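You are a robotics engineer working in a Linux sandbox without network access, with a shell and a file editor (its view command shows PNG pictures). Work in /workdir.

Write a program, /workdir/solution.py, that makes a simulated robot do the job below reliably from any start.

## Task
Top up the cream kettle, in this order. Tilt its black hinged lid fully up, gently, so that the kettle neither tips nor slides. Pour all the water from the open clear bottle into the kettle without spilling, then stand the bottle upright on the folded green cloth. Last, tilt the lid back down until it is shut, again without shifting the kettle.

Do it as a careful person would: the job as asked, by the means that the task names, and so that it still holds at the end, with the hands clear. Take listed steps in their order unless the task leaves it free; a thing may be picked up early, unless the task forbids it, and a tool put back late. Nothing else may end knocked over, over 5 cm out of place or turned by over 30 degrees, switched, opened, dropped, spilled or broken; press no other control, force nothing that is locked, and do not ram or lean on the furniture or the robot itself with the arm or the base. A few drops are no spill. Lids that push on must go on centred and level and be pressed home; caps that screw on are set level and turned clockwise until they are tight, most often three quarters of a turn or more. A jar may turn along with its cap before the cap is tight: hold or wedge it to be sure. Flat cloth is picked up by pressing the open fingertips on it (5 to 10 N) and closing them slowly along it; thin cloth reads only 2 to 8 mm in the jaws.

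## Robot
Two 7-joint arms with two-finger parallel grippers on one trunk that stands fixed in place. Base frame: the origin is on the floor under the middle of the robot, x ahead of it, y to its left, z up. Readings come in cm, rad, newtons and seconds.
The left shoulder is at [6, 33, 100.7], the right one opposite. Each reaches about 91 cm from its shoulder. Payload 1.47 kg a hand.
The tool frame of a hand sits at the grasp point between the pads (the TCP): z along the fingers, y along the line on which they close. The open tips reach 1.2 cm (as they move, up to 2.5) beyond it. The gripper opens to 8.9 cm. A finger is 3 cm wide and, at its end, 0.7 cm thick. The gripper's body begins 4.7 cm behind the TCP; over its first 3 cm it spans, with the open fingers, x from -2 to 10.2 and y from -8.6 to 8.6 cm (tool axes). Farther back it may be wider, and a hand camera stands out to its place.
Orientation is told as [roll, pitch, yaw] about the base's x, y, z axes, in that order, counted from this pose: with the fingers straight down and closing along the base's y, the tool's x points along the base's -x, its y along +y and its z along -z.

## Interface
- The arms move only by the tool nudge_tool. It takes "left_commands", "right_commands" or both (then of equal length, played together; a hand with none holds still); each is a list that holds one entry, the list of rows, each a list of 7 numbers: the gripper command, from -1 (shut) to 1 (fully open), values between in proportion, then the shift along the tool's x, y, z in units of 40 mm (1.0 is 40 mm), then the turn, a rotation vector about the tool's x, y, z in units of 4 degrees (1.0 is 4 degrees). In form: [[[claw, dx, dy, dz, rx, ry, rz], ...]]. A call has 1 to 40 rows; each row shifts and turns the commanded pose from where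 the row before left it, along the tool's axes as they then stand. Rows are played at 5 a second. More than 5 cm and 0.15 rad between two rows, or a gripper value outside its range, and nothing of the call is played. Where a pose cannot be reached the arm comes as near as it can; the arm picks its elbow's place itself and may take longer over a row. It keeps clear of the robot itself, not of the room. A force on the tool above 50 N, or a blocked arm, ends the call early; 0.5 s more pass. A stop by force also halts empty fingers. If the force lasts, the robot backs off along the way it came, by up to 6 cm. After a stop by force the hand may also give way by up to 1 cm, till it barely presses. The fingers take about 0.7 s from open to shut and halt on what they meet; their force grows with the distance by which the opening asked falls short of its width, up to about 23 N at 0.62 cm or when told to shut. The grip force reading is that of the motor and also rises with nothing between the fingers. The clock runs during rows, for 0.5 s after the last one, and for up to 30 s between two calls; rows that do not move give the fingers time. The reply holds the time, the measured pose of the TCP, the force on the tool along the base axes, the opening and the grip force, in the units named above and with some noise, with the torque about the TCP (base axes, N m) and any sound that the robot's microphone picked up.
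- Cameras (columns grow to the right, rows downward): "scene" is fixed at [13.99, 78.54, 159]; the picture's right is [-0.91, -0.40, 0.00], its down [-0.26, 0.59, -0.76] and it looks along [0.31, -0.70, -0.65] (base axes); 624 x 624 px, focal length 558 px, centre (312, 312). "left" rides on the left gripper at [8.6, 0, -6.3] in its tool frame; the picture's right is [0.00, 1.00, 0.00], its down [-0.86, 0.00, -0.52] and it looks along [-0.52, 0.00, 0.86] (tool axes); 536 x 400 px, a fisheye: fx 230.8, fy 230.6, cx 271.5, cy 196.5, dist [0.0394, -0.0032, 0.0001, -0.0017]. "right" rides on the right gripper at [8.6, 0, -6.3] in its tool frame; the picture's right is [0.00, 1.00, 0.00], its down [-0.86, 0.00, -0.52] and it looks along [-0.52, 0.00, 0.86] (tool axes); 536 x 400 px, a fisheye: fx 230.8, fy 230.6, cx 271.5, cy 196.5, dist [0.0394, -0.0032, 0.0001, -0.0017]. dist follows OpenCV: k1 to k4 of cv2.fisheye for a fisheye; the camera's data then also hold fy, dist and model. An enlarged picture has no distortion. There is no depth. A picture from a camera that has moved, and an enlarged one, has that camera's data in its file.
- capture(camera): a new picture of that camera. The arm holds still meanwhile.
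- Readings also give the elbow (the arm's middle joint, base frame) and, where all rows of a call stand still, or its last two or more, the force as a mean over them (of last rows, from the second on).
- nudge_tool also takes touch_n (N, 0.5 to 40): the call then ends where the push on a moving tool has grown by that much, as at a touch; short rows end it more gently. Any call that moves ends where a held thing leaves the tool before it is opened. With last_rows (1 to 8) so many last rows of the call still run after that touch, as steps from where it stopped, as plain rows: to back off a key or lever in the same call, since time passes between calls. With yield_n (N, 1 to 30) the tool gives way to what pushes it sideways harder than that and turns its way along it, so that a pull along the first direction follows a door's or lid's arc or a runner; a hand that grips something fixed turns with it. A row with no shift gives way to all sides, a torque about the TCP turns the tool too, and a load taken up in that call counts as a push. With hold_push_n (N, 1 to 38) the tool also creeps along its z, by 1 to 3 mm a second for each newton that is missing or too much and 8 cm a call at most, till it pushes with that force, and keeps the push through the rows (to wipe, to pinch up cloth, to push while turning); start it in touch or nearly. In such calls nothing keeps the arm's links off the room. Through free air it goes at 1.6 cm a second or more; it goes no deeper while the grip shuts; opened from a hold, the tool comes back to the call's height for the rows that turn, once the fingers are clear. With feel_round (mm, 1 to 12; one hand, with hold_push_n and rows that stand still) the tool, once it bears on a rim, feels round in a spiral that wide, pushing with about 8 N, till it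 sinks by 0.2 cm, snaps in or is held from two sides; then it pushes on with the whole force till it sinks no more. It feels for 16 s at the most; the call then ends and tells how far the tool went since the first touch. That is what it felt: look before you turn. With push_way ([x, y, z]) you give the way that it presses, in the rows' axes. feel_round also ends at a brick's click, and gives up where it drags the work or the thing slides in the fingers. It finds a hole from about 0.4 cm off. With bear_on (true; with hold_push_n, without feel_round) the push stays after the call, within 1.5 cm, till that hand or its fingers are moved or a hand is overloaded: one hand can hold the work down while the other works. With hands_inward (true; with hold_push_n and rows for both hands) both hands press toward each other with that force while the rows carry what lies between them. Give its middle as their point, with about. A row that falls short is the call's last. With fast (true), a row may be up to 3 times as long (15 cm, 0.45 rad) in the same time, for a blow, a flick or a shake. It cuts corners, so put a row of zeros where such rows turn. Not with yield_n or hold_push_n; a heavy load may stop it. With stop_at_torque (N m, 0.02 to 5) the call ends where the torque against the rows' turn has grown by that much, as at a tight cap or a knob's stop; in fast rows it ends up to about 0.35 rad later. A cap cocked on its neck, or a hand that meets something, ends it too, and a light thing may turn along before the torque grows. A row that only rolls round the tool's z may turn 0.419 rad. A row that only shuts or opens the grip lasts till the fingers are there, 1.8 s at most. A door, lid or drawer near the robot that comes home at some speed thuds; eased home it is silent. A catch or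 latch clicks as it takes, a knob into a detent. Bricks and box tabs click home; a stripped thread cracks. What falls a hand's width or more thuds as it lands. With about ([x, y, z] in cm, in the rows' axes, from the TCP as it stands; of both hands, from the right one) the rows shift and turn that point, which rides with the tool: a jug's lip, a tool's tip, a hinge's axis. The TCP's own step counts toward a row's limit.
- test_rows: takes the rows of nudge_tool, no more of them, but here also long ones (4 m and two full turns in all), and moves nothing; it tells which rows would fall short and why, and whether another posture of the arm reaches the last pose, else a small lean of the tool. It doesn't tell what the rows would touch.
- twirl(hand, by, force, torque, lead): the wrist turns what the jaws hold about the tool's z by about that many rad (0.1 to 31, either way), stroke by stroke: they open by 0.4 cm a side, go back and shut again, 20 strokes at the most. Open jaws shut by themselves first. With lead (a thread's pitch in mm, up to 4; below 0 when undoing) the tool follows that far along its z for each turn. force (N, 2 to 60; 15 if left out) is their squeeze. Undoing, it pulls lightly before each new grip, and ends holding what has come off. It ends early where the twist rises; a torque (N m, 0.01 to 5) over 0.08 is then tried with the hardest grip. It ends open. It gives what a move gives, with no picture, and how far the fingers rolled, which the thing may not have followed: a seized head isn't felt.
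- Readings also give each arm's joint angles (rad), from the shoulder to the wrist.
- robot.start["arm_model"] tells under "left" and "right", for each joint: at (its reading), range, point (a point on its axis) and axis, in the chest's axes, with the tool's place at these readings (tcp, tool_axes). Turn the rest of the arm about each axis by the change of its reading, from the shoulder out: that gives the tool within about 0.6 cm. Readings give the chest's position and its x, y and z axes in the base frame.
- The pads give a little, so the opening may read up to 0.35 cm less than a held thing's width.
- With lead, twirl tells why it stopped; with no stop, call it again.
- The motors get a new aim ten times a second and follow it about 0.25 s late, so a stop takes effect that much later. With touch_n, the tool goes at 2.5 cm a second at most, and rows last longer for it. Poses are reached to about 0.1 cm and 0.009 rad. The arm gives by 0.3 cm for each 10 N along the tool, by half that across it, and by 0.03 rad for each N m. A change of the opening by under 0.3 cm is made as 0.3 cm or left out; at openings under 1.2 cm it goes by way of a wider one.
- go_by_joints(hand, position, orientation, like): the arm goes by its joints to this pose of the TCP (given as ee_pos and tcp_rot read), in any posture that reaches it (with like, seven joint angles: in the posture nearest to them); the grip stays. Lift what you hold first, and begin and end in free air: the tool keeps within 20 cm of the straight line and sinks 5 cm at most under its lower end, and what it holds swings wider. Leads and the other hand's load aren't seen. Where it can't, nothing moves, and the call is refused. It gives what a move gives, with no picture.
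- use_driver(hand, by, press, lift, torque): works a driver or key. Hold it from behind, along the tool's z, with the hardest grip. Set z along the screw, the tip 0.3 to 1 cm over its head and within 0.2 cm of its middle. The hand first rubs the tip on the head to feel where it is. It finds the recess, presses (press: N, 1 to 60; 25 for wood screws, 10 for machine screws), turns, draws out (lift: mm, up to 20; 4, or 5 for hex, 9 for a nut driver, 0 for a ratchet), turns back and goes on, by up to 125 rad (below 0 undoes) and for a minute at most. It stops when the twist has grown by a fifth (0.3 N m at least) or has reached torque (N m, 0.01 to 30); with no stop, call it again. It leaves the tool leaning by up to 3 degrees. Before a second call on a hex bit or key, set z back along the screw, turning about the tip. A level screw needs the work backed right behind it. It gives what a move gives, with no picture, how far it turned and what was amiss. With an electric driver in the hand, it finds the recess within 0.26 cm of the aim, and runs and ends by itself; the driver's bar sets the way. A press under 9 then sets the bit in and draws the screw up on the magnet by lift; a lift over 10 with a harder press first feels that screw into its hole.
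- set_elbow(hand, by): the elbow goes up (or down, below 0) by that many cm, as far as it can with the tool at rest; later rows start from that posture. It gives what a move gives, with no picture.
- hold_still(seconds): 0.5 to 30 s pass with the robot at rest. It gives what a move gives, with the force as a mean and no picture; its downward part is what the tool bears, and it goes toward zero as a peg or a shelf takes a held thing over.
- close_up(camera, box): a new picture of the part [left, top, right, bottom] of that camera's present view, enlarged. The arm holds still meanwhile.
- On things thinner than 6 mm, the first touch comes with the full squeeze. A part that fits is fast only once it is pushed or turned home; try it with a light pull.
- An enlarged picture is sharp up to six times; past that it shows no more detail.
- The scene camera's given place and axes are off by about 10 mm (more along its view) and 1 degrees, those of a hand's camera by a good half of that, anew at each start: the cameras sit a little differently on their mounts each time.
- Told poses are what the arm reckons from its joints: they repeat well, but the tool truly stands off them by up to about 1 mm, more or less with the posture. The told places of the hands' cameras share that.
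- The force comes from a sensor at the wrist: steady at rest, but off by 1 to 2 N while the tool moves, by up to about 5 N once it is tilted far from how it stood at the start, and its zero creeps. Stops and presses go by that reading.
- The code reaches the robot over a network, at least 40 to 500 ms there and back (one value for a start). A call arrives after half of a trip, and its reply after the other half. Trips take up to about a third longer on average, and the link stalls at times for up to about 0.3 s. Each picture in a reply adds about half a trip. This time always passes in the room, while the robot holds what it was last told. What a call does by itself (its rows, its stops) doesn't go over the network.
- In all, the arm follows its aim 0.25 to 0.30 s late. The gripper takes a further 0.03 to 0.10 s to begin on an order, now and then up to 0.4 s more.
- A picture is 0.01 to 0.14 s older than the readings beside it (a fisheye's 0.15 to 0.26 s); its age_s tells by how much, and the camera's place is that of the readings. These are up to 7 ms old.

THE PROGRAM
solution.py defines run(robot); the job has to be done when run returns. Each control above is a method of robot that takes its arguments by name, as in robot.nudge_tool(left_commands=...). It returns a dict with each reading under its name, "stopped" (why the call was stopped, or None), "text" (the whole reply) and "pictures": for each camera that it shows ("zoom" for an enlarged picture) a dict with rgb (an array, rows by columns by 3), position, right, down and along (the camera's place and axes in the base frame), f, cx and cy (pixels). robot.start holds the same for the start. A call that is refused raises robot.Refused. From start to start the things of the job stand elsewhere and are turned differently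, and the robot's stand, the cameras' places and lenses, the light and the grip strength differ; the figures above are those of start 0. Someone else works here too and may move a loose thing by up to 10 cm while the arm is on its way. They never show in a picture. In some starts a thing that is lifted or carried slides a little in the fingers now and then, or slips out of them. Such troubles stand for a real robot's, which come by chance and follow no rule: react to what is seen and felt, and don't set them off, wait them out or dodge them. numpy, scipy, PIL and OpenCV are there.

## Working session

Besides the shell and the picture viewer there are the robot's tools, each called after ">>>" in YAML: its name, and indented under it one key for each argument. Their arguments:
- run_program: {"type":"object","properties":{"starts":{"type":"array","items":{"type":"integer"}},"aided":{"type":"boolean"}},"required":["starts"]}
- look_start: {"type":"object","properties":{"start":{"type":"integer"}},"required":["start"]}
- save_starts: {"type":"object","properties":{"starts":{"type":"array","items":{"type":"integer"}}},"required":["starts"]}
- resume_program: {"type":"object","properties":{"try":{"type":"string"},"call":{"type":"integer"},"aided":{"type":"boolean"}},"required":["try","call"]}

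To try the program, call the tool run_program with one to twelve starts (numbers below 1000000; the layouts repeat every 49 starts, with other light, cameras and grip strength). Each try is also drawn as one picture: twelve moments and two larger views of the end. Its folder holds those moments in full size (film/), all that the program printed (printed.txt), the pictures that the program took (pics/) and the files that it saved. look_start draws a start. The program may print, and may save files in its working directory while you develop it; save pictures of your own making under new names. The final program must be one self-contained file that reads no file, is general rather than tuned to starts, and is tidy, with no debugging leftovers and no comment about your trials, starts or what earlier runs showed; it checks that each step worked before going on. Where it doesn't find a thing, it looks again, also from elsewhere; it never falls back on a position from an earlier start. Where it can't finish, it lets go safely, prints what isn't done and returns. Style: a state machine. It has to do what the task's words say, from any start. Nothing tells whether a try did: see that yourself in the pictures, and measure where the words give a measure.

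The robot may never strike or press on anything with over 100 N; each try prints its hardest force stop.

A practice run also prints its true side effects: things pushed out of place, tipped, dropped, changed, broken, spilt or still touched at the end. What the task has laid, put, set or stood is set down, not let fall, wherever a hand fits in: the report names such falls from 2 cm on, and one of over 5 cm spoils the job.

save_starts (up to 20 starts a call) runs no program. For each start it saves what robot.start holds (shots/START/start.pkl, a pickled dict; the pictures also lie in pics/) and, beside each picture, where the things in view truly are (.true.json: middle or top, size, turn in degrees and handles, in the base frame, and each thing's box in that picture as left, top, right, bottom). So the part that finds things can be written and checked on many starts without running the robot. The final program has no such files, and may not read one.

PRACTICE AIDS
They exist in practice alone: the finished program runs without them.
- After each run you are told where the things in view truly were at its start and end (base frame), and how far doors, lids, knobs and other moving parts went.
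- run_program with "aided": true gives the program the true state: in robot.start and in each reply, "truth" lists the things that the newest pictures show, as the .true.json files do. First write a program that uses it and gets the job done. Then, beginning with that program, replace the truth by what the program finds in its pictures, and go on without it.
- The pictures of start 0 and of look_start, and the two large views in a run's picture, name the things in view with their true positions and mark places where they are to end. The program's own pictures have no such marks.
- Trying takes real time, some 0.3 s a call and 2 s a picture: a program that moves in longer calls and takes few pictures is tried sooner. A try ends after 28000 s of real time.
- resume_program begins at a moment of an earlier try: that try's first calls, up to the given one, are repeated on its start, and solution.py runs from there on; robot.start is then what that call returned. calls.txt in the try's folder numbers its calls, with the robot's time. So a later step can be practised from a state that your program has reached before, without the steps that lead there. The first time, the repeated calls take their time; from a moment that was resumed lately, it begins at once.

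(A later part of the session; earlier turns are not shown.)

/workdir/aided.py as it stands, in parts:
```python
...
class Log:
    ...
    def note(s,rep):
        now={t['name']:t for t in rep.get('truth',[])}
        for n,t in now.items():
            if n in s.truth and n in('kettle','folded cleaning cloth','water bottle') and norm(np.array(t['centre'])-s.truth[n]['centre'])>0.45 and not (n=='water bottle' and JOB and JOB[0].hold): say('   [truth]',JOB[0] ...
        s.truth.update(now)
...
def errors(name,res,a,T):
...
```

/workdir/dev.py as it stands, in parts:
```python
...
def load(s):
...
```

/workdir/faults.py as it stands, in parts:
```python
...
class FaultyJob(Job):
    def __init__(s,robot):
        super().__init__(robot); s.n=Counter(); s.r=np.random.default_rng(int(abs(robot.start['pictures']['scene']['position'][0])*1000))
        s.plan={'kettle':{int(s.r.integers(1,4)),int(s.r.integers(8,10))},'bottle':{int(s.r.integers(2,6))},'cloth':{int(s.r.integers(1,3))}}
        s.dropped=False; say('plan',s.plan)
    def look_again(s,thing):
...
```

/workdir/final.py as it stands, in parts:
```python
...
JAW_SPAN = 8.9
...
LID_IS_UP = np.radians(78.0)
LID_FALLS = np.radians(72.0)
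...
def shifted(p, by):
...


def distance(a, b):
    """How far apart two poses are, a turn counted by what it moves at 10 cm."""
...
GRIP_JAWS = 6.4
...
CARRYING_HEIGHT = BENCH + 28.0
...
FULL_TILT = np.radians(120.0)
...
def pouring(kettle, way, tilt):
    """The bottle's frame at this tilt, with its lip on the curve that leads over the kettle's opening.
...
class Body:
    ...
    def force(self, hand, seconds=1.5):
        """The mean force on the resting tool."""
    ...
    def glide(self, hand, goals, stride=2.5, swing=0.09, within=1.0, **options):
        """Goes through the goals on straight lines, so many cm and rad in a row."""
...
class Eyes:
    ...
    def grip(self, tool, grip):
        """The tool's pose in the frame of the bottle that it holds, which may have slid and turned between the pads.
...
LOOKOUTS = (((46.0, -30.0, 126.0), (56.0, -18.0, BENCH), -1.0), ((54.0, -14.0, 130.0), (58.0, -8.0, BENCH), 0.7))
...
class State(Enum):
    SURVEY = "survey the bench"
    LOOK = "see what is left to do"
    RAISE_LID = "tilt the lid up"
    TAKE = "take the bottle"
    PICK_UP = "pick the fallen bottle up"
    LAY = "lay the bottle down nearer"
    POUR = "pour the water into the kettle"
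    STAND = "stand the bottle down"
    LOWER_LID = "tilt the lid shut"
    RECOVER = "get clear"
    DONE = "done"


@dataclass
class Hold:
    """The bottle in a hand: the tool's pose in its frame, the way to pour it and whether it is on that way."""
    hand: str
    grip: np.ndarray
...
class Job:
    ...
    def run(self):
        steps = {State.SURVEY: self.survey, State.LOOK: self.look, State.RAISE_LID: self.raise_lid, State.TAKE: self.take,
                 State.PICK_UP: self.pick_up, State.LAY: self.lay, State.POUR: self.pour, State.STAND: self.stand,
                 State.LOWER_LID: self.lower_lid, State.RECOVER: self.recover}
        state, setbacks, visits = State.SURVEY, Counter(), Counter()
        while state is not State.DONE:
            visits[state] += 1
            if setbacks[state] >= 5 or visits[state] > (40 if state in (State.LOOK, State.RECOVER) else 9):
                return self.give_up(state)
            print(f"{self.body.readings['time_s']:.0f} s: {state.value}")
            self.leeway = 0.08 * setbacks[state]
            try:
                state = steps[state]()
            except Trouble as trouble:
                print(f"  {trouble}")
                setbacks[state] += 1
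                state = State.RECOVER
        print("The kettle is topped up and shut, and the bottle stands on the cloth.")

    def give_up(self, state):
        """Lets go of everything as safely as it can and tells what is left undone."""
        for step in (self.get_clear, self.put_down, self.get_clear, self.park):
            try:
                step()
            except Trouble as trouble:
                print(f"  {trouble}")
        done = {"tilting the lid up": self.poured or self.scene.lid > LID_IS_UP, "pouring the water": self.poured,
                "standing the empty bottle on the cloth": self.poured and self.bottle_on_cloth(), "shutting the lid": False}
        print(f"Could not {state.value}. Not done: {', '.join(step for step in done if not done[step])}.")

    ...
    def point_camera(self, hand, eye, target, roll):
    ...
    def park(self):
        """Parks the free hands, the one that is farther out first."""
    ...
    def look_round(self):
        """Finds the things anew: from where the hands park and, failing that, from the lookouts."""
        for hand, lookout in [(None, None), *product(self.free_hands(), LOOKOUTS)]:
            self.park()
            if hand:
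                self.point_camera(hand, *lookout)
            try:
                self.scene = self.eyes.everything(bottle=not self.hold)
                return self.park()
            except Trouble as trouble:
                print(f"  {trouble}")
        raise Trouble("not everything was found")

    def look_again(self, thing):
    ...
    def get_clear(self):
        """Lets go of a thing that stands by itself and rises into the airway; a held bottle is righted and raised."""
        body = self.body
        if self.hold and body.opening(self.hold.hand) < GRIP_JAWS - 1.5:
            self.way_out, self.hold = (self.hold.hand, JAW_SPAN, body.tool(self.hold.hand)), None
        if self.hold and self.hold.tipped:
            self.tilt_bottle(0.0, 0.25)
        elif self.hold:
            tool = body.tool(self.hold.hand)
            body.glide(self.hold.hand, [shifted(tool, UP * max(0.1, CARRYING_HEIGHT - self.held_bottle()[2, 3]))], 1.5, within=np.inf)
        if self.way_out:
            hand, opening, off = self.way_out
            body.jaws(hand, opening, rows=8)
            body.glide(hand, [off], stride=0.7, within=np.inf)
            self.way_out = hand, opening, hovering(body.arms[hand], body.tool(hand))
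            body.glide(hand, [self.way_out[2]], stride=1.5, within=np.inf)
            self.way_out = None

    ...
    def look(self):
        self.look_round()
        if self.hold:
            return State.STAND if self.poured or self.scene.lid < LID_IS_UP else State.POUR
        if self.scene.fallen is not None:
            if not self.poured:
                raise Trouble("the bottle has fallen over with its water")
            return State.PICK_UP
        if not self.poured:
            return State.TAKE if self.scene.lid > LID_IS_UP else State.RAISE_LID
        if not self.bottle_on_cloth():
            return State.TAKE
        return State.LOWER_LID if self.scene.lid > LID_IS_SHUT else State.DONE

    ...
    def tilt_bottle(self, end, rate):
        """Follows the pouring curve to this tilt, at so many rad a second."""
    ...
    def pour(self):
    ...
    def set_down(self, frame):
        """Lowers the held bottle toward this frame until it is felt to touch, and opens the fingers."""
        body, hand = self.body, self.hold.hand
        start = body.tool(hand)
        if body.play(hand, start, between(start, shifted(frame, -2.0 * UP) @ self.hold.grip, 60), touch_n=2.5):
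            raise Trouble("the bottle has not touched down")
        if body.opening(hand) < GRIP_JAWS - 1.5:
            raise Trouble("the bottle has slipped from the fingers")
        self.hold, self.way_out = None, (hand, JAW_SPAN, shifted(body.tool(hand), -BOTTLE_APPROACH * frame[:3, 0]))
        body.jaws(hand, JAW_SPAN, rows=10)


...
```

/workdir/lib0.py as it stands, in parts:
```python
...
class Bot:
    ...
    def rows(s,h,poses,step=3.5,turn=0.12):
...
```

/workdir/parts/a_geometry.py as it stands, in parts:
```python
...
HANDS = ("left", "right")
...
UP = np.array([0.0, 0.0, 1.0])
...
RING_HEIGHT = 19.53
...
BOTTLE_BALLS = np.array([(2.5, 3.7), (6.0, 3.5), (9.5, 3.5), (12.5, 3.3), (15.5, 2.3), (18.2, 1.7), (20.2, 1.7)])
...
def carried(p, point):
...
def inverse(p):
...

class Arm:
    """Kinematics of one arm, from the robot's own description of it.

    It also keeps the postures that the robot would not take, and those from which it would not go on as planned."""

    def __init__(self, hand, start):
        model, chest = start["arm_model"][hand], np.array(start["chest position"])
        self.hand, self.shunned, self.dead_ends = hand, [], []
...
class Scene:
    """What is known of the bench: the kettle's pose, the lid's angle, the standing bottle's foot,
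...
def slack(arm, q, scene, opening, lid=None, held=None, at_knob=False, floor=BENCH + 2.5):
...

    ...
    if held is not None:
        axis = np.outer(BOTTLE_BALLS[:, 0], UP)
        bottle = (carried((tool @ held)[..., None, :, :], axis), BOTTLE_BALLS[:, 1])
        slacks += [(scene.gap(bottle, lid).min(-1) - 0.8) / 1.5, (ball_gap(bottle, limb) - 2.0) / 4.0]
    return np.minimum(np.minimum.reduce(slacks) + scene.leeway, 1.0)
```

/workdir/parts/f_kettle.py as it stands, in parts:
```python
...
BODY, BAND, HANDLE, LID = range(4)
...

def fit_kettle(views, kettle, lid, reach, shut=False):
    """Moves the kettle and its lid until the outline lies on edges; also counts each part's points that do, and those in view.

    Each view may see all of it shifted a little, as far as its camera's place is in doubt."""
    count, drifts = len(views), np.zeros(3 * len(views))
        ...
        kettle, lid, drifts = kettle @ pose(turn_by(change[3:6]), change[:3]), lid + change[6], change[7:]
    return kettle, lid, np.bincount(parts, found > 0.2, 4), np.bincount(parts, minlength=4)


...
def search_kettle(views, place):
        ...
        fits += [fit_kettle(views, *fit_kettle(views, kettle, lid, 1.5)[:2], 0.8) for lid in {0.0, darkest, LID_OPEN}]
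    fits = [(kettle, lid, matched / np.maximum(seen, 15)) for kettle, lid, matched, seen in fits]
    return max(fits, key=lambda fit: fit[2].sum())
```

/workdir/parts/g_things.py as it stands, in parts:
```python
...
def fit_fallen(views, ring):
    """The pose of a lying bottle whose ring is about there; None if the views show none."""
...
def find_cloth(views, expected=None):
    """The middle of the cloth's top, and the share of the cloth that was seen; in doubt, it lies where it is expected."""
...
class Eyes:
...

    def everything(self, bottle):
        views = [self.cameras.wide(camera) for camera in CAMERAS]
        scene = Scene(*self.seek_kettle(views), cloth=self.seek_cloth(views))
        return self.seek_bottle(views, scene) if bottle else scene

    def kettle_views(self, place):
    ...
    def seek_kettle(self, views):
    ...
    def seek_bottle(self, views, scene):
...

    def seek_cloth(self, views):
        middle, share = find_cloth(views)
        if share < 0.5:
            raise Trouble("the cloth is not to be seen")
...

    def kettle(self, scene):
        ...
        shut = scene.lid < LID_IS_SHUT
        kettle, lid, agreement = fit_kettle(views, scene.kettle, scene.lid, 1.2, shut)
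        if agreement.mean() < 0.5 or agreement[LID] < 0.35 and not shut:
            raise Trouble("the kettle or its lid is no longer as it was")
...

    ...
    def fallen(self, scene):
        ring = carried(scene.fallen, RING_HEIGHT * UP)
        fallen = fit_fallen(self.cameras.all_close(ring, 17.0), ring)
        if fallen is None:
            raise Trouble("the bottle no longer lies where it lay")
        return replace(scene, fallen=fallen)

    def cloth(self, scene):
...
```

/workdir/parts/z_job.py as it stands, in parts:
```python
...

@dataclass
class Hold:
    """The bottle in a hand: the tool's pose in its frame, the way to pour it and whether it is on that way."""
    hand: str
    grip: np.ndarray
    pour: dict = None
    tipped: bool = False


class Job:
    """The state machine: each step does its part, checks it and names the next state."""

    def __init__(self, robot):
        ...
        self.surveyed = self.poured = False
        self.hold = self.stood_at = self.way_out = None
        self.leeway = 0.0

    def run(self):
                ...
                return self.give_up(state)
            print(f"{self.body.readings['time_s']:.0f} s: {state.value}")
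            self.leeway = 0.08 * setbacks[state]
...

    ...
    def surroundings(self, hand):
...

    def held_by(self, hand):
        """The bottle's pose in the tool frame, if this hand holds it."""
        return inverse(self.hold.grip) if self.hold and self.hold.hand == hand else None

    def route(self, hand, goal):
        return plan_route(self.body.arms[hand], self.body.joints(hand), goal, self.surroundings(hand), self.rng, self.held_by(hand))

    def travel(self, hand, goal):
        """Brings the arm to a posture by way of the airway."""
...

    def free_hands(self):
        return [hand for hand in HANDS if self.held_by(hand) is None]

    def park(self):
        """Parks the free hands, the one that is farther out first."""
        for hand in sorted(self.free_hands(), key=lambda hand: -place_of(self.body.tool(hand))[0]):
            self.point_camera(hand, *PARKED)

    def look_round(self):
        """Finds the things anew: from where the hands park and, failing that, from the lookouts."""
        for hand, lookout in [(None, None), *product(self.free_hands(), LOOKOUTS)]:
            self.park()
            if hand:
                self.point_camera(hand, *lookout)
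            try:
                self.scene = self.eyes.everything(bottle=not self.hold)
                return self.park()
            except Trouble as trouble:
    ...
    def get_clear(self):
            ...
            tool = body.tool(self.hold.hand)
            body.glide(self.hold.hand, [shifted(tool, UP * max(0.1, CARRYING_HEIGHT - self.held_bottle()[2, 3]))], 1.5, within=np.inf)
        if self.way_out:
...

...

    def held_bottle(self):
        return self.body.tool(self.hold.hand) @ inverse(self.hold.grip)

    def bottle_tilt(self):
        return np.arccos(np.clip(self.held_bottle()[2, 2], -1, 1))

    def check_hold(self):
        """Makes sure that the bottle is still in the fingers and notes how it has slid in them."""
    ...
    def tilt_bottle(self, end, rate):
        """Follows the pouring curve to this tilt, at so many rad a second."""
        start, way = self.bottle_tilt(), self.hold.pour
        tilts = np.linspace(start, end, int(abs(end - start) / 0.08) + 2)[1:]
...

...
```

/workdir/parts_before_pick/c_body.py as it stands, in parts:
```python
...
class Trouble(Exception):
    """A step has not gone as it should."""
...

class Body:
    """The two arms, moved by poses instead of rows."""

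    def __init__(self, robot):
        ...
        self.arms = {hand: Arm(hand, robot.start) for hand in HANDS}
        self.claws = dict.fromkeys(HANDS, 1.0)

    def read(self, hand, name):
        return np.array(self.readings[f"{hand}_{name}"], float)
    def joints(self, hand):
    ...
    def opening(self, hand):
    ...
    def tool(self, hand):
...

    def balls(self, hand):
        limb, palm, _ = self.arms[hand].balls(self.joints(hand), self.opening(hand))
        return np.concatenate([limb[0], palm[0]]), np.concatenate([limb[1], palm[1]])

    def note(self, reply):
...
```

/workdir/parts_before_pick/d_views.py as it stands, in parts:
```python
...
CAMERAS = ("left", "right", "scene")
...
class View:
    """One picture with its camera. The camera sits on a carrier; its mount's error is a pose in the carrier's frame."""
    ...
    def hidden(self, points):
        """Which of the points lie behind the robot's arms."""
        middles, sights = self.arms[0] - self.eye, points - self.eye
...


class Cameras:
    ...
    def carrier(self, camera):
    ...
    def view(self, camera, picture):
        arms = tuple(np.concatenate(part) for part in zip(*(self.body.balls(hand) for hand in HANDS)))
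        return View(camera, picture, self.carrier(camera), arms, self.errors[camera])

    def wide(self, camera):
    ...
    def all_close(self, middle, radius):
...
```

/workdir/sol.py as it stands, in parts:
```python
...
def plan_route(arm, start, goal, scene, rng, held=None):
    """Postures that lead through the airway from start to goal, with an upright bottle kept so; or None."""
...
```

```bash
cd /workdir; cat > re1.py <<'E'
import pickle,glob,numpy as np
for f in sorted(glob.glob('runs/0[23]*/log.pkl')):
    if f[5:8] not in('026','027','028','032'): continue
    L=pickle.load(open(f,'rb')); P=[]; t0=None
    for n,k,r in L:
        for h in('left','right'):
            if f'{h}_opening' in r and 5.8<r[f'{h}_opening']<6.6 and r[f'{h}_finger_force']>10: P.append([*r[f'{h}_ee_pos'],r['time_s'],n=='go_by_joints'])
    P=np.array(P,float)
    if len(P): H=P[P[:,4]>0]; print(f[5:-8],'held',round(P[-1,3]-P[0,3]),'s; x min',P[:,0].min(),'z max',P[:,2].max(),'hops',len(H),'|y| max',np.abs(P[:,1]).max())
E
python3 re1.py; grep -v swing runs/035_start141/trace.txt | cut -c1-160 | sed -n '40,75p'
```

```text
026_start10 held 87 s; x min 54.39 z max 113.39 hops 2 |y| max 35.67
026_start11 held 74 s; x min 51.54 z max 114.64 hops 3 |y| max 25.9
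026_start12 held 99 s; x min 43.51 z max 141.12 hops 11 |y| max 44.32
026_start13 held 86 s; x min 51.13 z max 133.34 hops 9 |y| max 42.46
026_start14 held 84 s; x min 56.68 z max 133.77 hops 8 |y| max 34.7
026_start5 held 92 s; x min 50.7 z max 116.99 hops 4 |y| max 41.25
026_start7 held 89 s; x min 53.17 z max 134.2 hops 12 |y| max 32.52
026_start8 held 107 s; x min 65.94 z max 114.58 hops 7 |y| max 24.99
028_start15 held 83 s; x min 58.93 z max 135.05 hops 6 |y| max 36.54
028_start16 held 132 s; x min 65.83 z max 123.66 hops 10 |y| max 27.51
028_start17 held 88 s; x min 52.48 z max 122.02 hops 6 |y| max 42.51
028_start18 held 63 s; x min 54.91 z max 120.4 hops 4 |y| max 14.96
028_start19 held 119 s; x min 48.6 z max 125.74 hops 7 |y| max 44.76
028_start20 held 97 s; x min 49.83 z max 114.7 hops 7 |y| max 22.17
028_start23 held 92 s; x min 55.6 z max 116.23 hops 9 |y| max 39.28
028_start24 held 135 s; x min 43.01 z max 143.31 hops 18 |y| max 35.48
028_start25 held 90 s; x min 54.46 z max 126.32 hops 4 |y| max 38.1
028_start26 held 79 s; x min 63.38 z max 114.86 hops 4 |y| max 25.91
028_start27 held 110 s; x min 38.86 z max 132.71 hops 14 |y| max 41.1
028_start29 held 103 s; x min 47.32 z max 141.16 hops 21 |y| max 42.61
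032_start65 held 86 s; x min 65.35 z max 118.29 hops 5 |y| max 25.24
032_start87 held 77 s; x min 50.54 z max 114.5 hops 4 |y| max 21.08
032_start88 held 79 s; x min 52.01 z max 113.94 hops 3 |y| max 23.57
032_start89 held 79 s; x min 54.38 z max 136.06 hops 6 |y| max 24.74
032_start90 held 117 s; x min 45.13 z max 127.56 hops 10 |y| max 35.85
032_start91 held 79 s; x min 50.68 z max 114.87 hops 6 |y| max 20.68
032_start92 held 136 s; x min 43.08 z max 115.47 hops 9 |y| max 53.26
032_start93 held 84 s; x min 58.86 z max 113.87 hops 3 |y| max 15.27
032_start94 held 77 s; x min 58.54 z max 114.92 hops 3 |y| max 26.38
032_start95 held 103 s; x min 61.52 z max 114.33 hops 3 |y| max 39.14
032_start96 held 86 s; x min 57.67 z max 118.52 hops 6 |y| max 38.42
032_start97 held 104 s; x min 56.39 z max 114.77 hops 3 |y| max 14.4
    eye 20 grip [-0.04  0.    0.44] tilt 32/32 grip [-0.6  0.   9.3]
    eye 21 kettle K[-0.16 -0.31 -0.06] yaw-0.3 lid81.2/81.8
    eye 22 grip [-0.01  0.04  0.5 ] tilt 57/57 grip [-0.6  0.   9.3]
    eye 23 kettle K[-0.2  -0.38 -0.04] yaw-0.3 lid80.8/81.8
    eye 24 grip [-0.06 -0.05  0.45] tilt 120/119 grip [-0.6  0.   9.3]
449 s: stand the bottle down
  INJECTED drop
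458 s: get clear
465 s: see what is left to do
    fallen [47.   4.5 79.2] 0 0.17 
    fallen [56.79 -5.41 78.84] 2 0.83 
    eye 25 everything K[-0.3  -0.37 -0.04] yaw-0.4 lid81.0/81.8 F[-0.04 -0.83 -0.36] head -88/3.0 tilt 90 C[ 0.2  0.  -0.1]
477 s: pick the fallen bottle up
    pick way {lean:0.03 draw:0. score:0.95 hand:left} [-1.   0.   9.3] 
    fallen [56.77 -5.23 78.92] 2 0.79 
    eye 26 fallen F[-0.29 -0.66 -0.28] head -87/3.0 tilt 90
    fallen [56.83 -5.28 78.92] 1 0.14 
    eye 27 fallen TROUBLE the bottle no longer lies where it lay
  the bottle no longer lies where it lay
522 s: get clear
532 s: see what is left to do
    fallen [47.   5.  79.2] 0 0.16 
    fallen [56.81 -5.39 78.87] 2 0.79 
    eye 28 everything K[-0.27 -0.38 -0.05] yaw-0.5 lid81.0/81.8 F[-0.02 -0.82 -0.33] head -88/3.0 tilt 90 C[ 0.2  0.  -0.1]
537 s: pick the fallen bottle up
    pick way {lean:0. draw:0.05 score:1. hand:left} [-1.   0.   9.3] 
    fallen [56.72 -5.16 78.87] 1 0.83 
    eye 29 fallen F[-0.11 -0.58 -0.33] head -88/3.0 tilt 90
    fallen [56.84 -5.24 78.87] 1 0.11 
    eye 30 fallen TROUBLE the bottle no longer lies where it lay
  the bottle no longer lies where it lay
582 s: get clear
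592 s: see what is left to do
    fallen [47.   5.  79.2] 0 0.17 
    fallen [56.84 -5.39 78.9 ] 2 0.78 
    eye 31 everything K[-0.26 -0.38 -0.04] yaw-0.5 lid81.0/81.8 F[ 0.01 -0.81 -0.3 ] head -88/3.0 tilt 90 C[ 0.2  0.  -0.1]
```

```bash
cd /workdir; cp -r parts parts_before_hold; python3 - <<'E'
import re
def edit(p,*pairs):
    s=open(p).read()
    for a,b in pairs:
        assert s.count(a)==1,(p,a,s.count(a))
        s=s.replace(a,b)
    open(p,'w').write(s)

edit('parts/a_geometry.py',
('''class Arm:
    """Kinematics''','''def bottle_balls(bottle):
    return carried(bottle[..., None, :, :], np.outer(BOTTLE_BALLS[:, 0], UP)), BOTTLE_BALLS[:, 1]


def joined(groups):
    """Several groups of balls as one."""
    return tuple(np.concatenate(part) for part in zip(*groups))


class Arm:
    """Kinematics'''),
('''        axis = np.outer(BOTTLE_BALLS[:, 0], UP)
        bottle = (carried((tool @ held)[..., None, :, :], axis), BOTTLE_BALLS[:, 1])
''','''        bottle = bottle_balls(tool @ held)
'''))

edit('parts/c_body.py',
('''class Body:
    """The two arms, moved by poses instead of rows."""
''','''@dataclass
class Hold:
    """The bottle in a hand: the tool's pose in its frame, the way to pour it and whether it is on that way."""
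    hand: str
    grip: np.ndarray
    pour: dict = None
    tipped: bool = False


class Body:
    """The two arms, moved by poses instead of rows, and their hold on the bottle."""
'''),
('''        self.claws = dict.fromkeys(HANDS, 1.0)
''','''        self.claws = dict.fromkeys(HANDS, 1.0)
        self.hold = None
'''),
('''    def balls(self, hand):
        limb, palm, _ = self.arms[hand].balls(self.joints(hand), self.opening(hand))
        return np.concatenate([limb[0], palm[0]]), np.concatenate([limb[1], palm[1]])
''','''    def free_hands(self):
        return [hand for hand in HANDS if not self.hold or self.hold.hand != hand]

    def held_bottle(self):
        return self.tool(self.hold.hand) @ inverse(self.hold.grip)

    def bottle_tilt(self):
        return np.arccos(np.clip(self.held_bottle()[2, 2], -1, 1))

    def has_lost_bottle(self):
        return self.opening(self.hold.hand) < GRIP_JAWS - 1.5

    def balls(self, hand):
        """Balls round the arm, the hand and what it holds."""
        limb, palm, _ = self.arms[hand].balls(self.joints(hand), self.opening(hand))
        return joined([limb, palm] if hand in self.free_hands() else [limb, palm, bottle_balls(self.held_bottle())])
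'''))

edit('parts/d_views.py',
('''        arms = tuple(np.concatenate(part) for part in zip(*(self.body.balls(hand) for hand in HANDS)))
        return View(camera, picture, self.carrier(camera), arms, self.errors[camera])
''','''        return View(camera, picture, self.carrier(camera), joined(map(self.body.balls, HANDS)), self.errors[camera])
'''),
('''"""Which of the points lie behind the robot's arms."""''','''"""Which of the points lie behind the robot's arms or what they hold."""'''))

edit('parts/f_kettle.py',
('''def fit_kettle(views, kettle, lid, reach, shut=False):
    """Moves the kettle and its lid until the outline lies on edges; also counts each part's points that do, and those in view.

    Each view may see all of it shifted a little, as far as its camera's place is in doubt."""''','''def fit_kettle(views, kettle, lid, reach, shut=False, unseen=0.0):
    """Moves the kettle and its lid until the outline lies on edges; also gives the share of each part that does.

    Each view may see all of it shifted a little, as far as its camera's place is in doubt.
    A part that is out of sight is credited with the share unseen."""'''),
('''    return kettle, lid, np.bincount(parts, found > 0.2, 4), np.bincount(parts, minlength=4)
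''','''    seen = np.bincount(parts, minlength=4)
    missing = np.maximum(15 - seen, 0)
    return kettle, lid, (np.bincount(parts, found > 0.2, 4) + unseen * missing) / (seen + missing)
'''),
('''    fits = [(kettle, lid, matched / np.maximum(seen, 15)) for kettle, lid, matched, seen in fits]
''',''))

edit('parts/g_things.py',
('''    def everything(self, bottle):
        views = [self.cameras.wide(camera) for camera in CAMERAS]
        scene = Scene(*self.seek_kettle(views), cloth=self.seek_cloth(views))
        return self.seek_bottle(views, scene) if bottle else scene
''','''    def everything(self, before):
        views = [self.cameras.wide(camera) for camera in CAMERAS]
        scene = Scene(*self.seek_kettle(views), cloth=self.seek_cloth(views, before.cloth))
        return scene if self.cameras.body.hold else self.seek_bottle(views, scene)
'''),
('''    def seek_cloth(self, views):
        middle, share = find_cloth(views)
''','''    def seek_cloth(self, views, expected):
        middle, share = find_cloth(views, expected)
'''),
('''fit_kettle(views, scene.kettle, scene.lid, 1.2, shut)
        if agreement.mean() < 0.5 or agreement[LID] < 0.35 and not shut:''','''fit_kettle(views, scene.kettle, scene.lid, 1.2, shut, unseen=0.7)
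        if agreement.mean() < 0.47 or agreement[LID] < 0.33 and not shut:'''),
('''        ring = carried(scene.fallen, RING_HEIGHT * UP)
        fallen = fit_fallen(self.cameras.all_close(ring, 17.0), ring)
        if fallen is None:
            raise Trouble("the bottle no longer lies where it lay")
        return replace(scene, fallen=fallen)
''','''        """The hand may cover the lying bottle; then nothing new is learnt of it."""
        ring = carried(scene.fallen, RING_HEIGHT * UP)
        fallen = fit_fallen(self.cameras.all_close(ring, 17.0), ring)
        return scene if fallen is None else replace(scene, fallen=fallen)
'''))

p='parts/z_job.py'
edit(p,
('''@dataclass
class Hold:
    """The bottle in a hand: the tool's pose in its frame, the way to pour it and whether it is on that way."""
    hand: str
    grip: np.ndarray
    pour: dict = None
    tipped: bool = False


''',''),
('self.hold = self.stood_at = self.way_out = None','self.stood_at = self.way_out = None'),
('''    def held_by(self, hand):
        """The bottle's pose in the tool frame, if this hand holds it."""
        return inverse(self.hold.grip) if self.hold and self.hold.hand == hand else None

    def route(self, hand, goal):
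        return plan_route(self.body.arms[hand], self.body.joints(hand), goal, self.surroundings(hand), self.rng, self.held_by(hand))
''','''    def route(self, hand, goal):
        held = None if hand in self.body.free_hands() else inverse(self.body.hold.grip)
        return plan_route(self.body.arms[hand], self.body.joints(hand), goal, self.surroundings(hand), self.rng, held)
'''),
('''    def free_hands(self):
        return [hand for hand in HANDS if self.held_by(hand) is None]

''',''),
('''    def held_bottle(self):
        return self.body.tool(self.hold.hand) @ inverse(self.hold.grip)

    def bottle_tilt(self):
        return np.arccos(np.clip(self.held_bottle()[2, 2], -1, 1))

''',''))
s=open(p).read()
s=s.replace('self.hold','self.body.hold').replace('self.free_hands','self.body.free_hands').replace('self.held_bottle','self.body.held_bottle').replace('self.bottle_tilt','self.body.bottle_tilt')
# inside methods that have a local "body", use it
out=[]; local=False
for line in s.split('\n'):
    if line.startswith('    def '): local=False
    if re.match(r'        body(, \w+)* = self\.body',line): local=True
    elif local: line=line.replace('self.body.','body.')
    out.append(line)
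open(p,'w').write('\n'.join(out))
E
grep -n "hold\|held_bottle\|bottle_tilt" parts/z_job.py
```

```text
72:        if self.body.hold and self.stand() is State.LAY:
81:        held = None if hand in self.body.free_hands() else inverse(self.body.hold.grip)
113:                self.scene = self.eyes.everything(bottle=not self.body.hold)
129:        if body.hold and body.opening(body.hold.hand) < GRIP_JAWS - 1.5:
130:            self.way_out, body.hold = (body.hold.hand, JAW_SPAN, body.tool(body.hold.hand)), None
131:        if body.hold and body.hold.tipped:
133:        elif body.hold:
134:            tool = body.tool(body.hold.hand)
135:            body.glide(body.hold.hand, [shifted(tool, UP * max(0.1, CARRYING_HEIGHT - body.held_bottle()[2, 3]))], 1.5, within=np.inf)
146:        if self.body.hold:
147:            self.body.hold.pour = None
169:        if self.body.hold:
245:    def check_hold(self):
247:        if self.body.opening(self.body.hold.hand) < GRIP_JAWS - 1.5:
249:        self.body.hold.grip = self.eyes.grip(self.body.tool(self.body.hold.hand), self.body.hold.grip)
306:        body.hold, self.way_out = Hold(hand, way["grip"], way.get("pour")), None
309:        self.check_hold()
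313:        start, way = self.body.bottle_tilt(), self.body.hold.pour
315:        self.body.hold.tipped = True
316:        self.body.glide(self.body.hold.hand, [pouring(way["kettle"], way, tilt) @ self.body.hold.grip for tilt in tilts], 1.2, rate / 5)
317:        self.body.hold.tipped = end > 0
321:        way = self.body.hold.pour
322:        return not way or max(distance(way["kettle"], self.scene.kettle), distance(way["grip"], self.body.hold.grip)) > 1.5
325:        body, hold = self.body, self.body.hold
326:        self.check_hold()
328:            hold.pour = best_of(plan_pour(body.arms[hold.hand], hold.grip, self.surroundings(hold.hand), self.rng, veers,
329:                                          body.joints(hold.hand)) for veers in ((-2.0, 0.0), (0.0, 2.0)))
330:        route = hold.pour and self.route(hold.hand, hold.pour["ready"])
333:        body.follow_route(hold.hand, route)
334:        body.confirm(hold.pour, [pouring(self.scene.kettle, hold.pour, tilt) @ hold.grip for tilt in np.linspace(0, FULL_TILT, 25)])
336:            self.check_hold()
342:            hold.pour["kettle"] = self.scene.kettle
351:        load = self.body.force(self.body.hold.hand, 2.0)[2]
353:            before, load = load, self.body.force(self.body.hold.hand, 2.0)[2]
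355:                self.check_hold()
356:                if self.body.bottle_tilt() > FULL_TILT - 0.15:
362:        body, hand = self.body, self.body.hold.hand
363:        self.check_hold()
366:            way = plan_stand(body.arms[hand], foot, body.hold.grip, self.surroundings(hand), self.rng, near)
371:            if self.poured and body.bottle_tilt() > 1.0:
376:        body.confirm(way, [upright(foot, way, back) @ body.hold.grip for back in (0.0, BOTTLE_APPROACH)])
378:            body.glide(hand, [upright(foot + rise * UP, way) @ body.hold.grip], stride=1.5)
379:            self.check_hold()
388:        body, hand, grip = self.body, self.body.hold.hand, self.body.hold.grip
402:        body, hand = self.body, self.body.hold.hand
404:        if body.play(hand, start, between(start, shifted(frame, -2.0 * UP) @ body.hold.grip, 60), touch_n=2.5):
408:        trace("down", body.held_bottle()[:3, 3] - place_of(frame))
409:        body.hold, self.way_out = None, (hand, JAW_SPAN, shifted(body.tool(hand), -BOTTLE_APPROACH * frame[:3, 0]))
```

```bash
cd /workdir; python3 - <<'E'
def edit(p,*pairs):
    s=open(p).read()
    for a,b in pairs:
        assert s.count(a)==1,(p,a,s.count(a))
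        s=s.replace(a,b)
    open(p,'w').write(s)
edit('parts/z_job.py',
('''            if setbacks[state] >= 5 or visits[state] > (40 if state in (State.LOOK, State.RECOVER) else 9):
''','''            most_setbacks, most_visits = PATIENCE.get(state, (5, 9))
            if setbacks[state] >= most_setbacks or visits[state] > most_visits:
'''),
('''    DONE = "done"

''','''    DONE = "done"


# How many setbacks and how many visits a state may have, where that is not as usual.
PATIENCE = {State.LOOK: (3, 40), State.RECOVER: (5, 40)}

'''),
('''        for step in (self.get_clear, self.put_down, self.get_clear, self.park):
''','''        self.leeway = 0.3
        for step in (self.get_clear, self.put_down) * 2 + (self.get_clear, self.park):
'''),
('''        """Finds the things anew: from where the hands park and, failing that, from the lookouts."""
        for hand, lookout in [(None, None), *product(self.body.free_hands(), LOOKOUTS)]:
            self.park()
            if hand:
                self.point_camera(hand, *lookout)
            try:
                self.scene = self.eyes.everything(bottle=not self.body.hold)
                return self.park()
            except Trouble as trouble:
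                print(f"  {trouble}")
        raise Trouble("not everything was found")
''','''        """Finds the things anew, from where the hands park or else from the lookouts; tells whether it has."""
        for hand, lookout in [(None, None), *product(self.body.free_hands(), LOOKOUTS)]:
            self.park()
            try:
                if hand:
                    self.point_camera(hand, *lookout)
                self.scene = self.eyes.everything(self.scene)
            except Trouble as trouble:
                print(f"  {trouble}")
                continue
            self.park()
            return True
        return False
'''),
('''        body = self.body
        if body.hold and body.opening(body.hold.hand) < GRIP_JAWS - 1.5:
            self.way_out, body.hold = (body.hold.hand, JAW_SPAN, body.tool(body.hold.hand)), None
        if body.hold and body.hold.tipped:
            self.tilt_bottle(0.0, 0.25)
        elif body.hold:
            tool = body.tool(body.hold.hand)
            body.glide(body.hold.hand, [shifted(tool, UP * max(0.1, CARRYING_HEIGHT - body.held_bottle()[2, 3]))], 1.5, within=np.inf)
''','''        body, hold = self.body, self.body.hold
        if hold and body.has_lost_bottle():
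            self.way_out, body.hold = (hold.hand, JAW_SPAN, body.tool(hold.hand)), None
        elif hold and hold.tipped:
            self.tilt_bottle(0.0, 0.25)
        elif hold:
            rise = max(0.1, CARRYING_HEIGHT - body.held_bottle()[2, 3])
            body.glide(hold.hand, [shifted(body.tool(hold.hand), rise * UP)], stride=1.5, within=np.inf)
'''),
('''        self.look_round()
        if self.body.hold:
            return State.STAND if self.poured or self.scene.lid < LID_IS_UP else State.POUR
''','''        """Decides by what it sees; a held bottle that is in the way of the view is stood down first."""
        found = self.look_round()
        if self.body.hold:
            return State.POUR if found and not self.poured and self.scene.lid > LID_FALLS else State.STAND
        if not found:
            raise Trouble("not everything was found")
'''),
('''        if self.body.opening(self.body.hold.hand) < GRIP_JAWS - 1.5:
            raise Trouble("the bottle has slipped from the fingers")
        self.body.hold.grip = self.eyes.grip(self.body.tool(self.body.hold.hand), self.body.hold.grip)
''','''        hold = self.body.hold
        if self.body.has_lost_bottle():
            raise Trouble("the bottle has slipped from the fingers")
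        hold.grip = self.eyes.grip(self.body.tool(hold.hand), hold.grip)
'''),
('''        start, way = self.body.bottle_tilt(), self.body.hold.pour
''','''        hold, start = self.body.hold, self.body.bottle_tilt()
'''),
('''        self.body.hold.tipped = True
        self.body.glide(self.body.hold.hand, [pouring(way["kettle"], way, tilt) @ self.body.hold.grip for tilt in tilts], 1.2, rate / 5)
        self.body.hold.tipped = end > 0
''','''        hold.tipped = True
        self.body.glide(hold.hand, [pouring(hold.pour["kettle"], hold.pour, tilt) @ hold.grip for tilt in tilts], 1.2, rate / 5)
        hold.tipped = end > 0
'''),
('''        way = self.body.hold.pour
        return not way or max(distance(way["kettle"], self.scene.kettle), distance(way["grip"], self.body.hold.grip)) > 1.5
''','''        way, grip = self.body.hold.pour, self.body.hold.grip
        return not way or max(distance(way["kettle"], self.scene.kettle), distance(way["grip"], grip)) > 1.5
'''),
('''        load = self.body.force(self.body.hold.hand, 2.0)[2]
        for _ in range(6):
            before, load = load, self.body.force(self.body.hold.hand, 2.0)[2]
''','''        body, hand = self.body, self.body.hold.hand
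        load = body.force(hand, 2.0)[2]
        for _ in range(6):
            before, load = load, body.force(hand, 2.0)[2]
'''),
('if self.body.bottle_tilt() > FULL_TILT - 0.15','if body.bottle_tilt() > FULL_TILT - 0.15'),
('''        if body.opening(hand) < GRIP_JAWS - 1.5:
''','''        if body.has_lost_bottle():
'''))
E
sed -i 's/JOB\[0\]\.hold/JOB[0].body.hold/' aided.py; sed -i 's/s\.hold/s.body.hold/g' faults.py; ./build.sh; python3 -c "import final"; python3 -m pyflakes final.py 2>/dev/null; awk 'length>130' final.py | wc -l; awk 'length>120' final.py | wc -l; wc -l final.py; sed -n '/^def test/,$p' tcl.py | head -30; cat tcl.py
```

```text
3
36
1812 final.py
from show import *
import glob,sys
for f in sorted(glob.glob('/workdir/runs/*/looks.pkl')):
    L=pickle.load(open(f,'rb')); out=[]
    for l in [l for l in L if l['kind']=='cloth' and 'args' in l][:2]:
        V=[unpack(v) for v in l['views']]; c=l['args'][0].cloth
        if len(V)<3: continue
        m0,s0=find_cloth(V); m,s=find_cloth(V,c)
        mv=[norm(find_cloth(V,c+d)[0]-c) for d in ([5,0,0],[0,-5,0])]
        out.append(f'{norm(m0-c):.1f}/{s0:.2f} -> {norm(m-c):.1f}/{s:.2f} moved {np.round(mv,1)}')
    print(f.split('/')[-2],' | '.join(out),flush=True)
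```

```bash
cd /workdir; head -1 runs/035_start141/trace.txt; head -1 runs/035_start101/trace.txt; head -1 runs/035_start102/trace.txt; python3 - <<'E'
s=open('/workdir/faults.py').read()
s=s.replace("s.dropped=False;","s.dropped=s.plan['kettle'] in ({9,3},{8,2}) and s.plan['bottle']=={5};")
open('/workdir/faults.py','w').write(s)
E
cat solution.py
```

```text
plan {'kettle': {9, 2}, 'bottle': {3}, 'cloth': {1}}
plan {'kettle': {9, 3}, 'bottle': {5}, 'cloth': {1}}
plan {'kettle': {8, 2}, 'bottle': {5}, 'cloth': {1}}
import sys; sys.path.insert(0,'/workdir')
import faults
def run(robot): faults.run(robot)
```

>>> run_program:
  starts: [101,102,141]
  aided: true

```text
start 101: the program ran to its end; ended at 700 s after 546 calls; force stops 0; side effects: none; picture: runs/036_start101/film.png
truly, at the start (base frame, cm): kettle lid middle [57.9, -33.8, 95.9], turned to -0.0 degrees (shut 0.0, open 82.0); water bottle middle [66.6, 5.7, 86.6], turned -72.0 degrees; kettle middle [58.9, -31.2, 85.8], turned 69.0 degrees; folded cleaning cloth middle [56.0, 39.8, 77.0], turned -5.0 degrees
truly, at the end (base frame, cm): kettle lid middle [57.9, -33.7, 95.9], turned to -0.0 degrees (shut 0.0, open 82.0); water bottle middle [55.5, 40.0, 88.7], turned -54.0 degrees; kettle middle [59.0, -31.1, 85.8], turned 69.0 degrees; folded cleaning cloth middle [56.0, 39.8, 77.0], turned -5.0 degrees
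truly, parts that move: kettle lid turns from 0 (shut) to 82 (open) degrees: -0 at the start, -0 to 82 on the way, -0 at the end; kettle switch turns from 0 (shut) to 14 (open) degrees: -0 at the start, -0 to -0 on the way, 0 at the end
  INJECTED kettle 3
  INJECTED bottle 5
  INJECTED kettle 9
  the kettle is not to be seen
  the right camera can't get to its place
  the right camera can't get to its place
  INJECTED cloth 1
  the bottle has slid in the fingers
  the kettle is not to be seen
  the right camera can't get to its place
  the right camera can't get to its place
The kettle is topped up and shut, and the bottle stands on the cloth.

start 102: the program ran to its end; ended at 724 s after 446 calls; force stops 0; side effects: none; picture: runs/036_start102/film.png
truly, at the start (base frame, cm): kettle lid middle [60.5, -22.8, 95.9], turned to -0.0 degrees (shut 0.0, open 82.0); water bottle middle [58.6, 10.9, 86.6], turned -36.0 degrees; kettle middle [62.1, -20.5, 85.8], turned 56.0 degrees; folded cleaning cloth middle [64.9, 37.2, 77.0], turned -104.0 degrees
truly, at the end (base frame, cm): kettle lid middle [60.6, -22.7, 95.9], turned to -0.0 degrees (shut 0.0, open 82.0); water bottle middle [64.5, 37.7, 88.7], turned -67.0 degrees; kettle middle [62.2, -20.4, 85.8], turned 56.0 degrees; folded cleaning cloth middle [64.9, 37.2, 77.0], turned -104.0 degrees
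truly, parts that move: kettle lid turns from 0 (shut) to 82 (open) degrees: -0 at the start, -0 to 82 on the way, -0 at the end; kettle switch turns from 0 (shut) to 14 (open) degrees: -0 at the start, -0 to -0 on the way, 0 at the end
  INJECTED kettle 2
  INJECTED bottle 5
  INJECTED kettle 8
  INJECTED cloth 1
The kettle is topped up and shut, and the bottle stands on the cloth.

start 141: the program ran to its end; ended at 1005 s after 1025 calls; force stops 0; side effects: water bottle tipped; water bottle was dropped, not set down; picture: runs/036_start141/film.png
truly, at the start (base frame, cm): kettle lid middle [48.5, -15.0, 95.9], turned to -0.0 degrees (shut 0.0, open 82.0); water bottle middle [57.7, 9.4, 86.6], turned 12.0 degrees; kettle middle [51.2, -14.2, 85.8], turned 20.0 degrees; folded cleaning cloth middle [55.8, 53.5, 77.0], turned -37.0 degrees
truly, at the end (base frame, cm): kettle lid middle [53.2, -13.5, 101.6], turned to 81.8 degrees (shut 0.0, open 82.0); water bottle middle [3.1, 36.1, 3.2], turned 29.0 degrees; kettle middle [51.2, -14.3, 85.8], turned 20.0 degrees; folded cleaning cloth middle [55.8, 53.5, 77.0], turned -37.0 degrees
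truly, parts that move: kettle lid turns from 0 (shut) to 82 (open) degrees: -0 at the start, -0 to 81.8 on the way, 81.8 at the end; kettle switch turns from 0 (shut) to 14 (open) degrees: -0 at the start, -0 to -0 on the way, 0 at the end
  INJECTED kettle 2
  INJECTED bottle 3
  INJECTED drop
  the bottle is not to be seen
  the bottle is not to be seen
  the bottle is not to be seen
  the bottle is not to be seen
  the bottle is not to be seen
  not everything was found
  the bottle is not to be seen
  the bottle is not to be seen
  the bottle is not to be seen
  the bottle is not to be seen
  the bottle is not to be seen
  not everything was found
  the bottle is not to be seen
  the bottle is not to be seen
  the bottle is not to be seen
  the bottle is not to be seen
  the bottle is not to be seen
  not everything was found
Could not see what is left to do. Not done: standing the empty bottle on the cloth, shutting the lid.
```

```bash
cd /workdir; grep -v swing runs/036_start101/trace.txt | cut -c1-170 | sed -n '36,130p'
```

```text
    eye 17 bottle B[-0.05 -0.29  0.39]
    eye 18 bottle B[ 0.02 -0.24  0.34]
    eye 19 grip [ 0.08 -0.01  0.5 ] tilt 0/0 grip [-0.6  0.   9.3]
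293 s: pour the water into the kettle
    eye 20 grip [ 0.2  -0.03  0.48] tilt 0/1 grip [-0.6  0.   9.3]
    eye 21 grip [ 0.27 -0.01  0.69] tilt 0/1 grip [-0.6  0.   9.3]
    eye 22 kettle K[-0.44 -0.55  0.03] yaw1.6 lid79.7/82.0
    eye 23 grip [0.25 0.02 0.54] tilt 32/32 grip [-0.6  0.   9.3]
    eye 24 kettle K[-0.15 -0.4   0.05] yaw0.3 lid79.2/82.0
    eye 25 grip [0.3  0.   0.56] tilt 57/58 grip [-0.6  0.   9.3]
  INJECTED kettle 9
308 s: get clear
314 s: see what is left to do
    eye 26 everything TROUBLE the kettle is not to be seen
  the kettle is not to be seen
  the right camera can't get to its place
  the right camera can't get to its place
314 s: stand the bottle down
    eye 27 grip [ 0.28 -0.13  0.53] tilt 0/1 grip [-0.6  0.   9.3]
    stand way {facing:-0.82 score:1. hand:left} [66.55  5.41 76.39] 
    eye 28 grip [ 0.06 -0.01  0.23] tilt 1/1 grip [-0.32  0.    9.93]
  INJECTED cloth 1
334 s: get clear
338 s: see what is left to do
    eye 29 everything K[-0.17 -0.3  -0.07] yaw0.0 lid82.2/82.0 C[-0.5 -0.3 -0.1]
338 s: pour the water into the kettle
    eye 30 grip [ 0.05 -0.05  0.29] tilt 1/1 grip [-0.32  0.    9.93]
    eye 31 grip [-0.12 -0.06 -0.07] tilt 1/2 grip [-0.06  0.   10.72]
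    eye 32 kettle K[-0.57 -0.52  0.  ] yaw1.9 lid80.0/82.0
    eye 33 grip [-0.11 -0.03 -0.06] tilt 31/32 grip [-0.06  0.   10.72]
    eye 34 kettle K[-0.16 -0.42  0.04] yaw0.4 lid78.8/82.0
    eye 35 grip [ 0.01 -0.01  0.01] tilt 58/58 grip [ 0.15  0.   11.22]
    eye 36 kettle K[-0.12 -0.3  -0.06] yaw-0.2 lid82.2/82.0
  the bottle has slid in the fingers
360 s: get clear
367 s: see what is left to do
    eye 37 everything TROUBLE the kettle is not to be seen
  the kettle is not to be seen
  the right camera can't get to its place
  the right camera can't get to its place
367 s: stand the bottle down
    eye 38 grip [ 0.01 -0.01  0.15] tilt 0/1 grip [ 0.15  0.   11.22]
    stand way {facing:0.1 score:1. hand:left} [66.55  5.41 76.39] 
    eye 39 grip [ 0.1  -0.02  0.34] tilt 0/1 grip [ 0.15  0.   11.22]
    eye 40 cloth C[-0.5 -0.3 -0.1]
    eye 41 grip [0.01 0.01 0.37] tilt 0/1 grip [ 0.15  0.   11.22]
    eye 42 cloth C[-0.5 -0.3 -0.1]
    down [ 0.04 -0.02  0.02] 
429 s: see what is left to do
    eye 43 everything K[-0.09 -0.26 -0.11] yaw-0.3 lid82.1/82.0 B[-0.08 -0.18  0.11] C[-0.5  0.2 -0.1]
440 s: take the bottle
    take way {facing:0.18 score:0.92 hand:left pour:{facing:-1.13 veer:1.69 wary:1. score:0.92 hand:left}} [-0.6  0.   9.3] 
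    eye 44 bottle B[-0.09 -0.17  0.14]
    eye 45 bottle B[ 0.01 -0.08  0.13]
    eye 46 bottle B[-0.11 -0.22  0.32]
    eye 47 bottle B[-0.14 -0.25  0.39]
    eye 48 bottle B[-0.09 -0.25  0.38]
    eye 49 grip [-0.15 -0.03  0.51] tilt 0/0 grip [-0.6  0.   9.3]
498 s: pour the water into the kettle
    eye 50 grip [-0.18  0.03  0.49] tilt 0/0 grip [-0.6  0.   9.3]
    eye 51 grip [ 0.06 -0.02  0.46] tilt 0/0 grip [-0.6  0.   9.3]
    eye 52 kettle K[-0.15 -0.12 -0.07] yaw0.4 lid81.7/82.0
    eye 53 grip [ 0.05 -0.05  0.45] tilt 32/32 grip [-0.6  0.   9.3]
    eye 54 kettle K[-0.03 -0.21 -0.01] yaw0.1 lid81.7/82.0
    eye 55 grip [-0.01  0.03  0.51] tilt 57/57 grip [-0.6  0.   9.3]
    eye 56 kettle K[-0.1  -0.3  -0.06] yaw-0.3 lid82.0/82.0
    eye 57 grip [-0.03  0.04  0.45] tilt 120/120 grip [-0.6  0.   9.3]
553 s: stand the bottle down
    eye 58 grip [ 0.01 -0.04  0.53] tilt 0/0 grip [-0.6  0.   9.3]
    stand way {facing:-0.67 score:1. hand:left} [55.5 40.  78. ] 
    eye 59 grip [ 0.01 -0.03  0.55] tilt 0/0 grip [-0.6  0.   9.3]
    eye 60 cloth C[-0.5 -0.3 -0.1]
    eye 61 grip [ 0.02 -0.01  0.21] tilt 1/1 grip [-0.37  0.   10.02]
    eye 62 cloth C[-0.5 -0.3 -0.1]
    down [-0.07 -0.06  0.3 ] 
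596 s: see what is left to do
    eye 63 everything K[-0.11 -0.27 -0.1 ] yaw-0.4 lid82.0/81.9 B[-0.08 -0.09  0.13] C[-0.5  0.2 -0.1]
598 s: tilt the lid shut
    lid way {spin:1.92 lean:0.4 slip:0. score:1. hand:right} 
    eye 64 kettle K[-0.16 -0.07 -0.13] yaw-0.4 lid81.9/81.9
    eye 65 kettle K[-0.15 -0.03 -0.05] yaw-0.0 lid82.1/81.9
    eye 66 kettle K[-0.17 -0.   -0.06] yaw-0.2 lid82.2/81.9
687 s: see what is left to do
    eye 67 everything K[-0.14 -0.26  0.  ] yaw-0.1 lid-0.0/-0.0 B[-0.08 -0.09  0.13] C[-0.5  0.2 -0.1]
The kettle is topped up and shut, and the bottle stands on the cloth.
```

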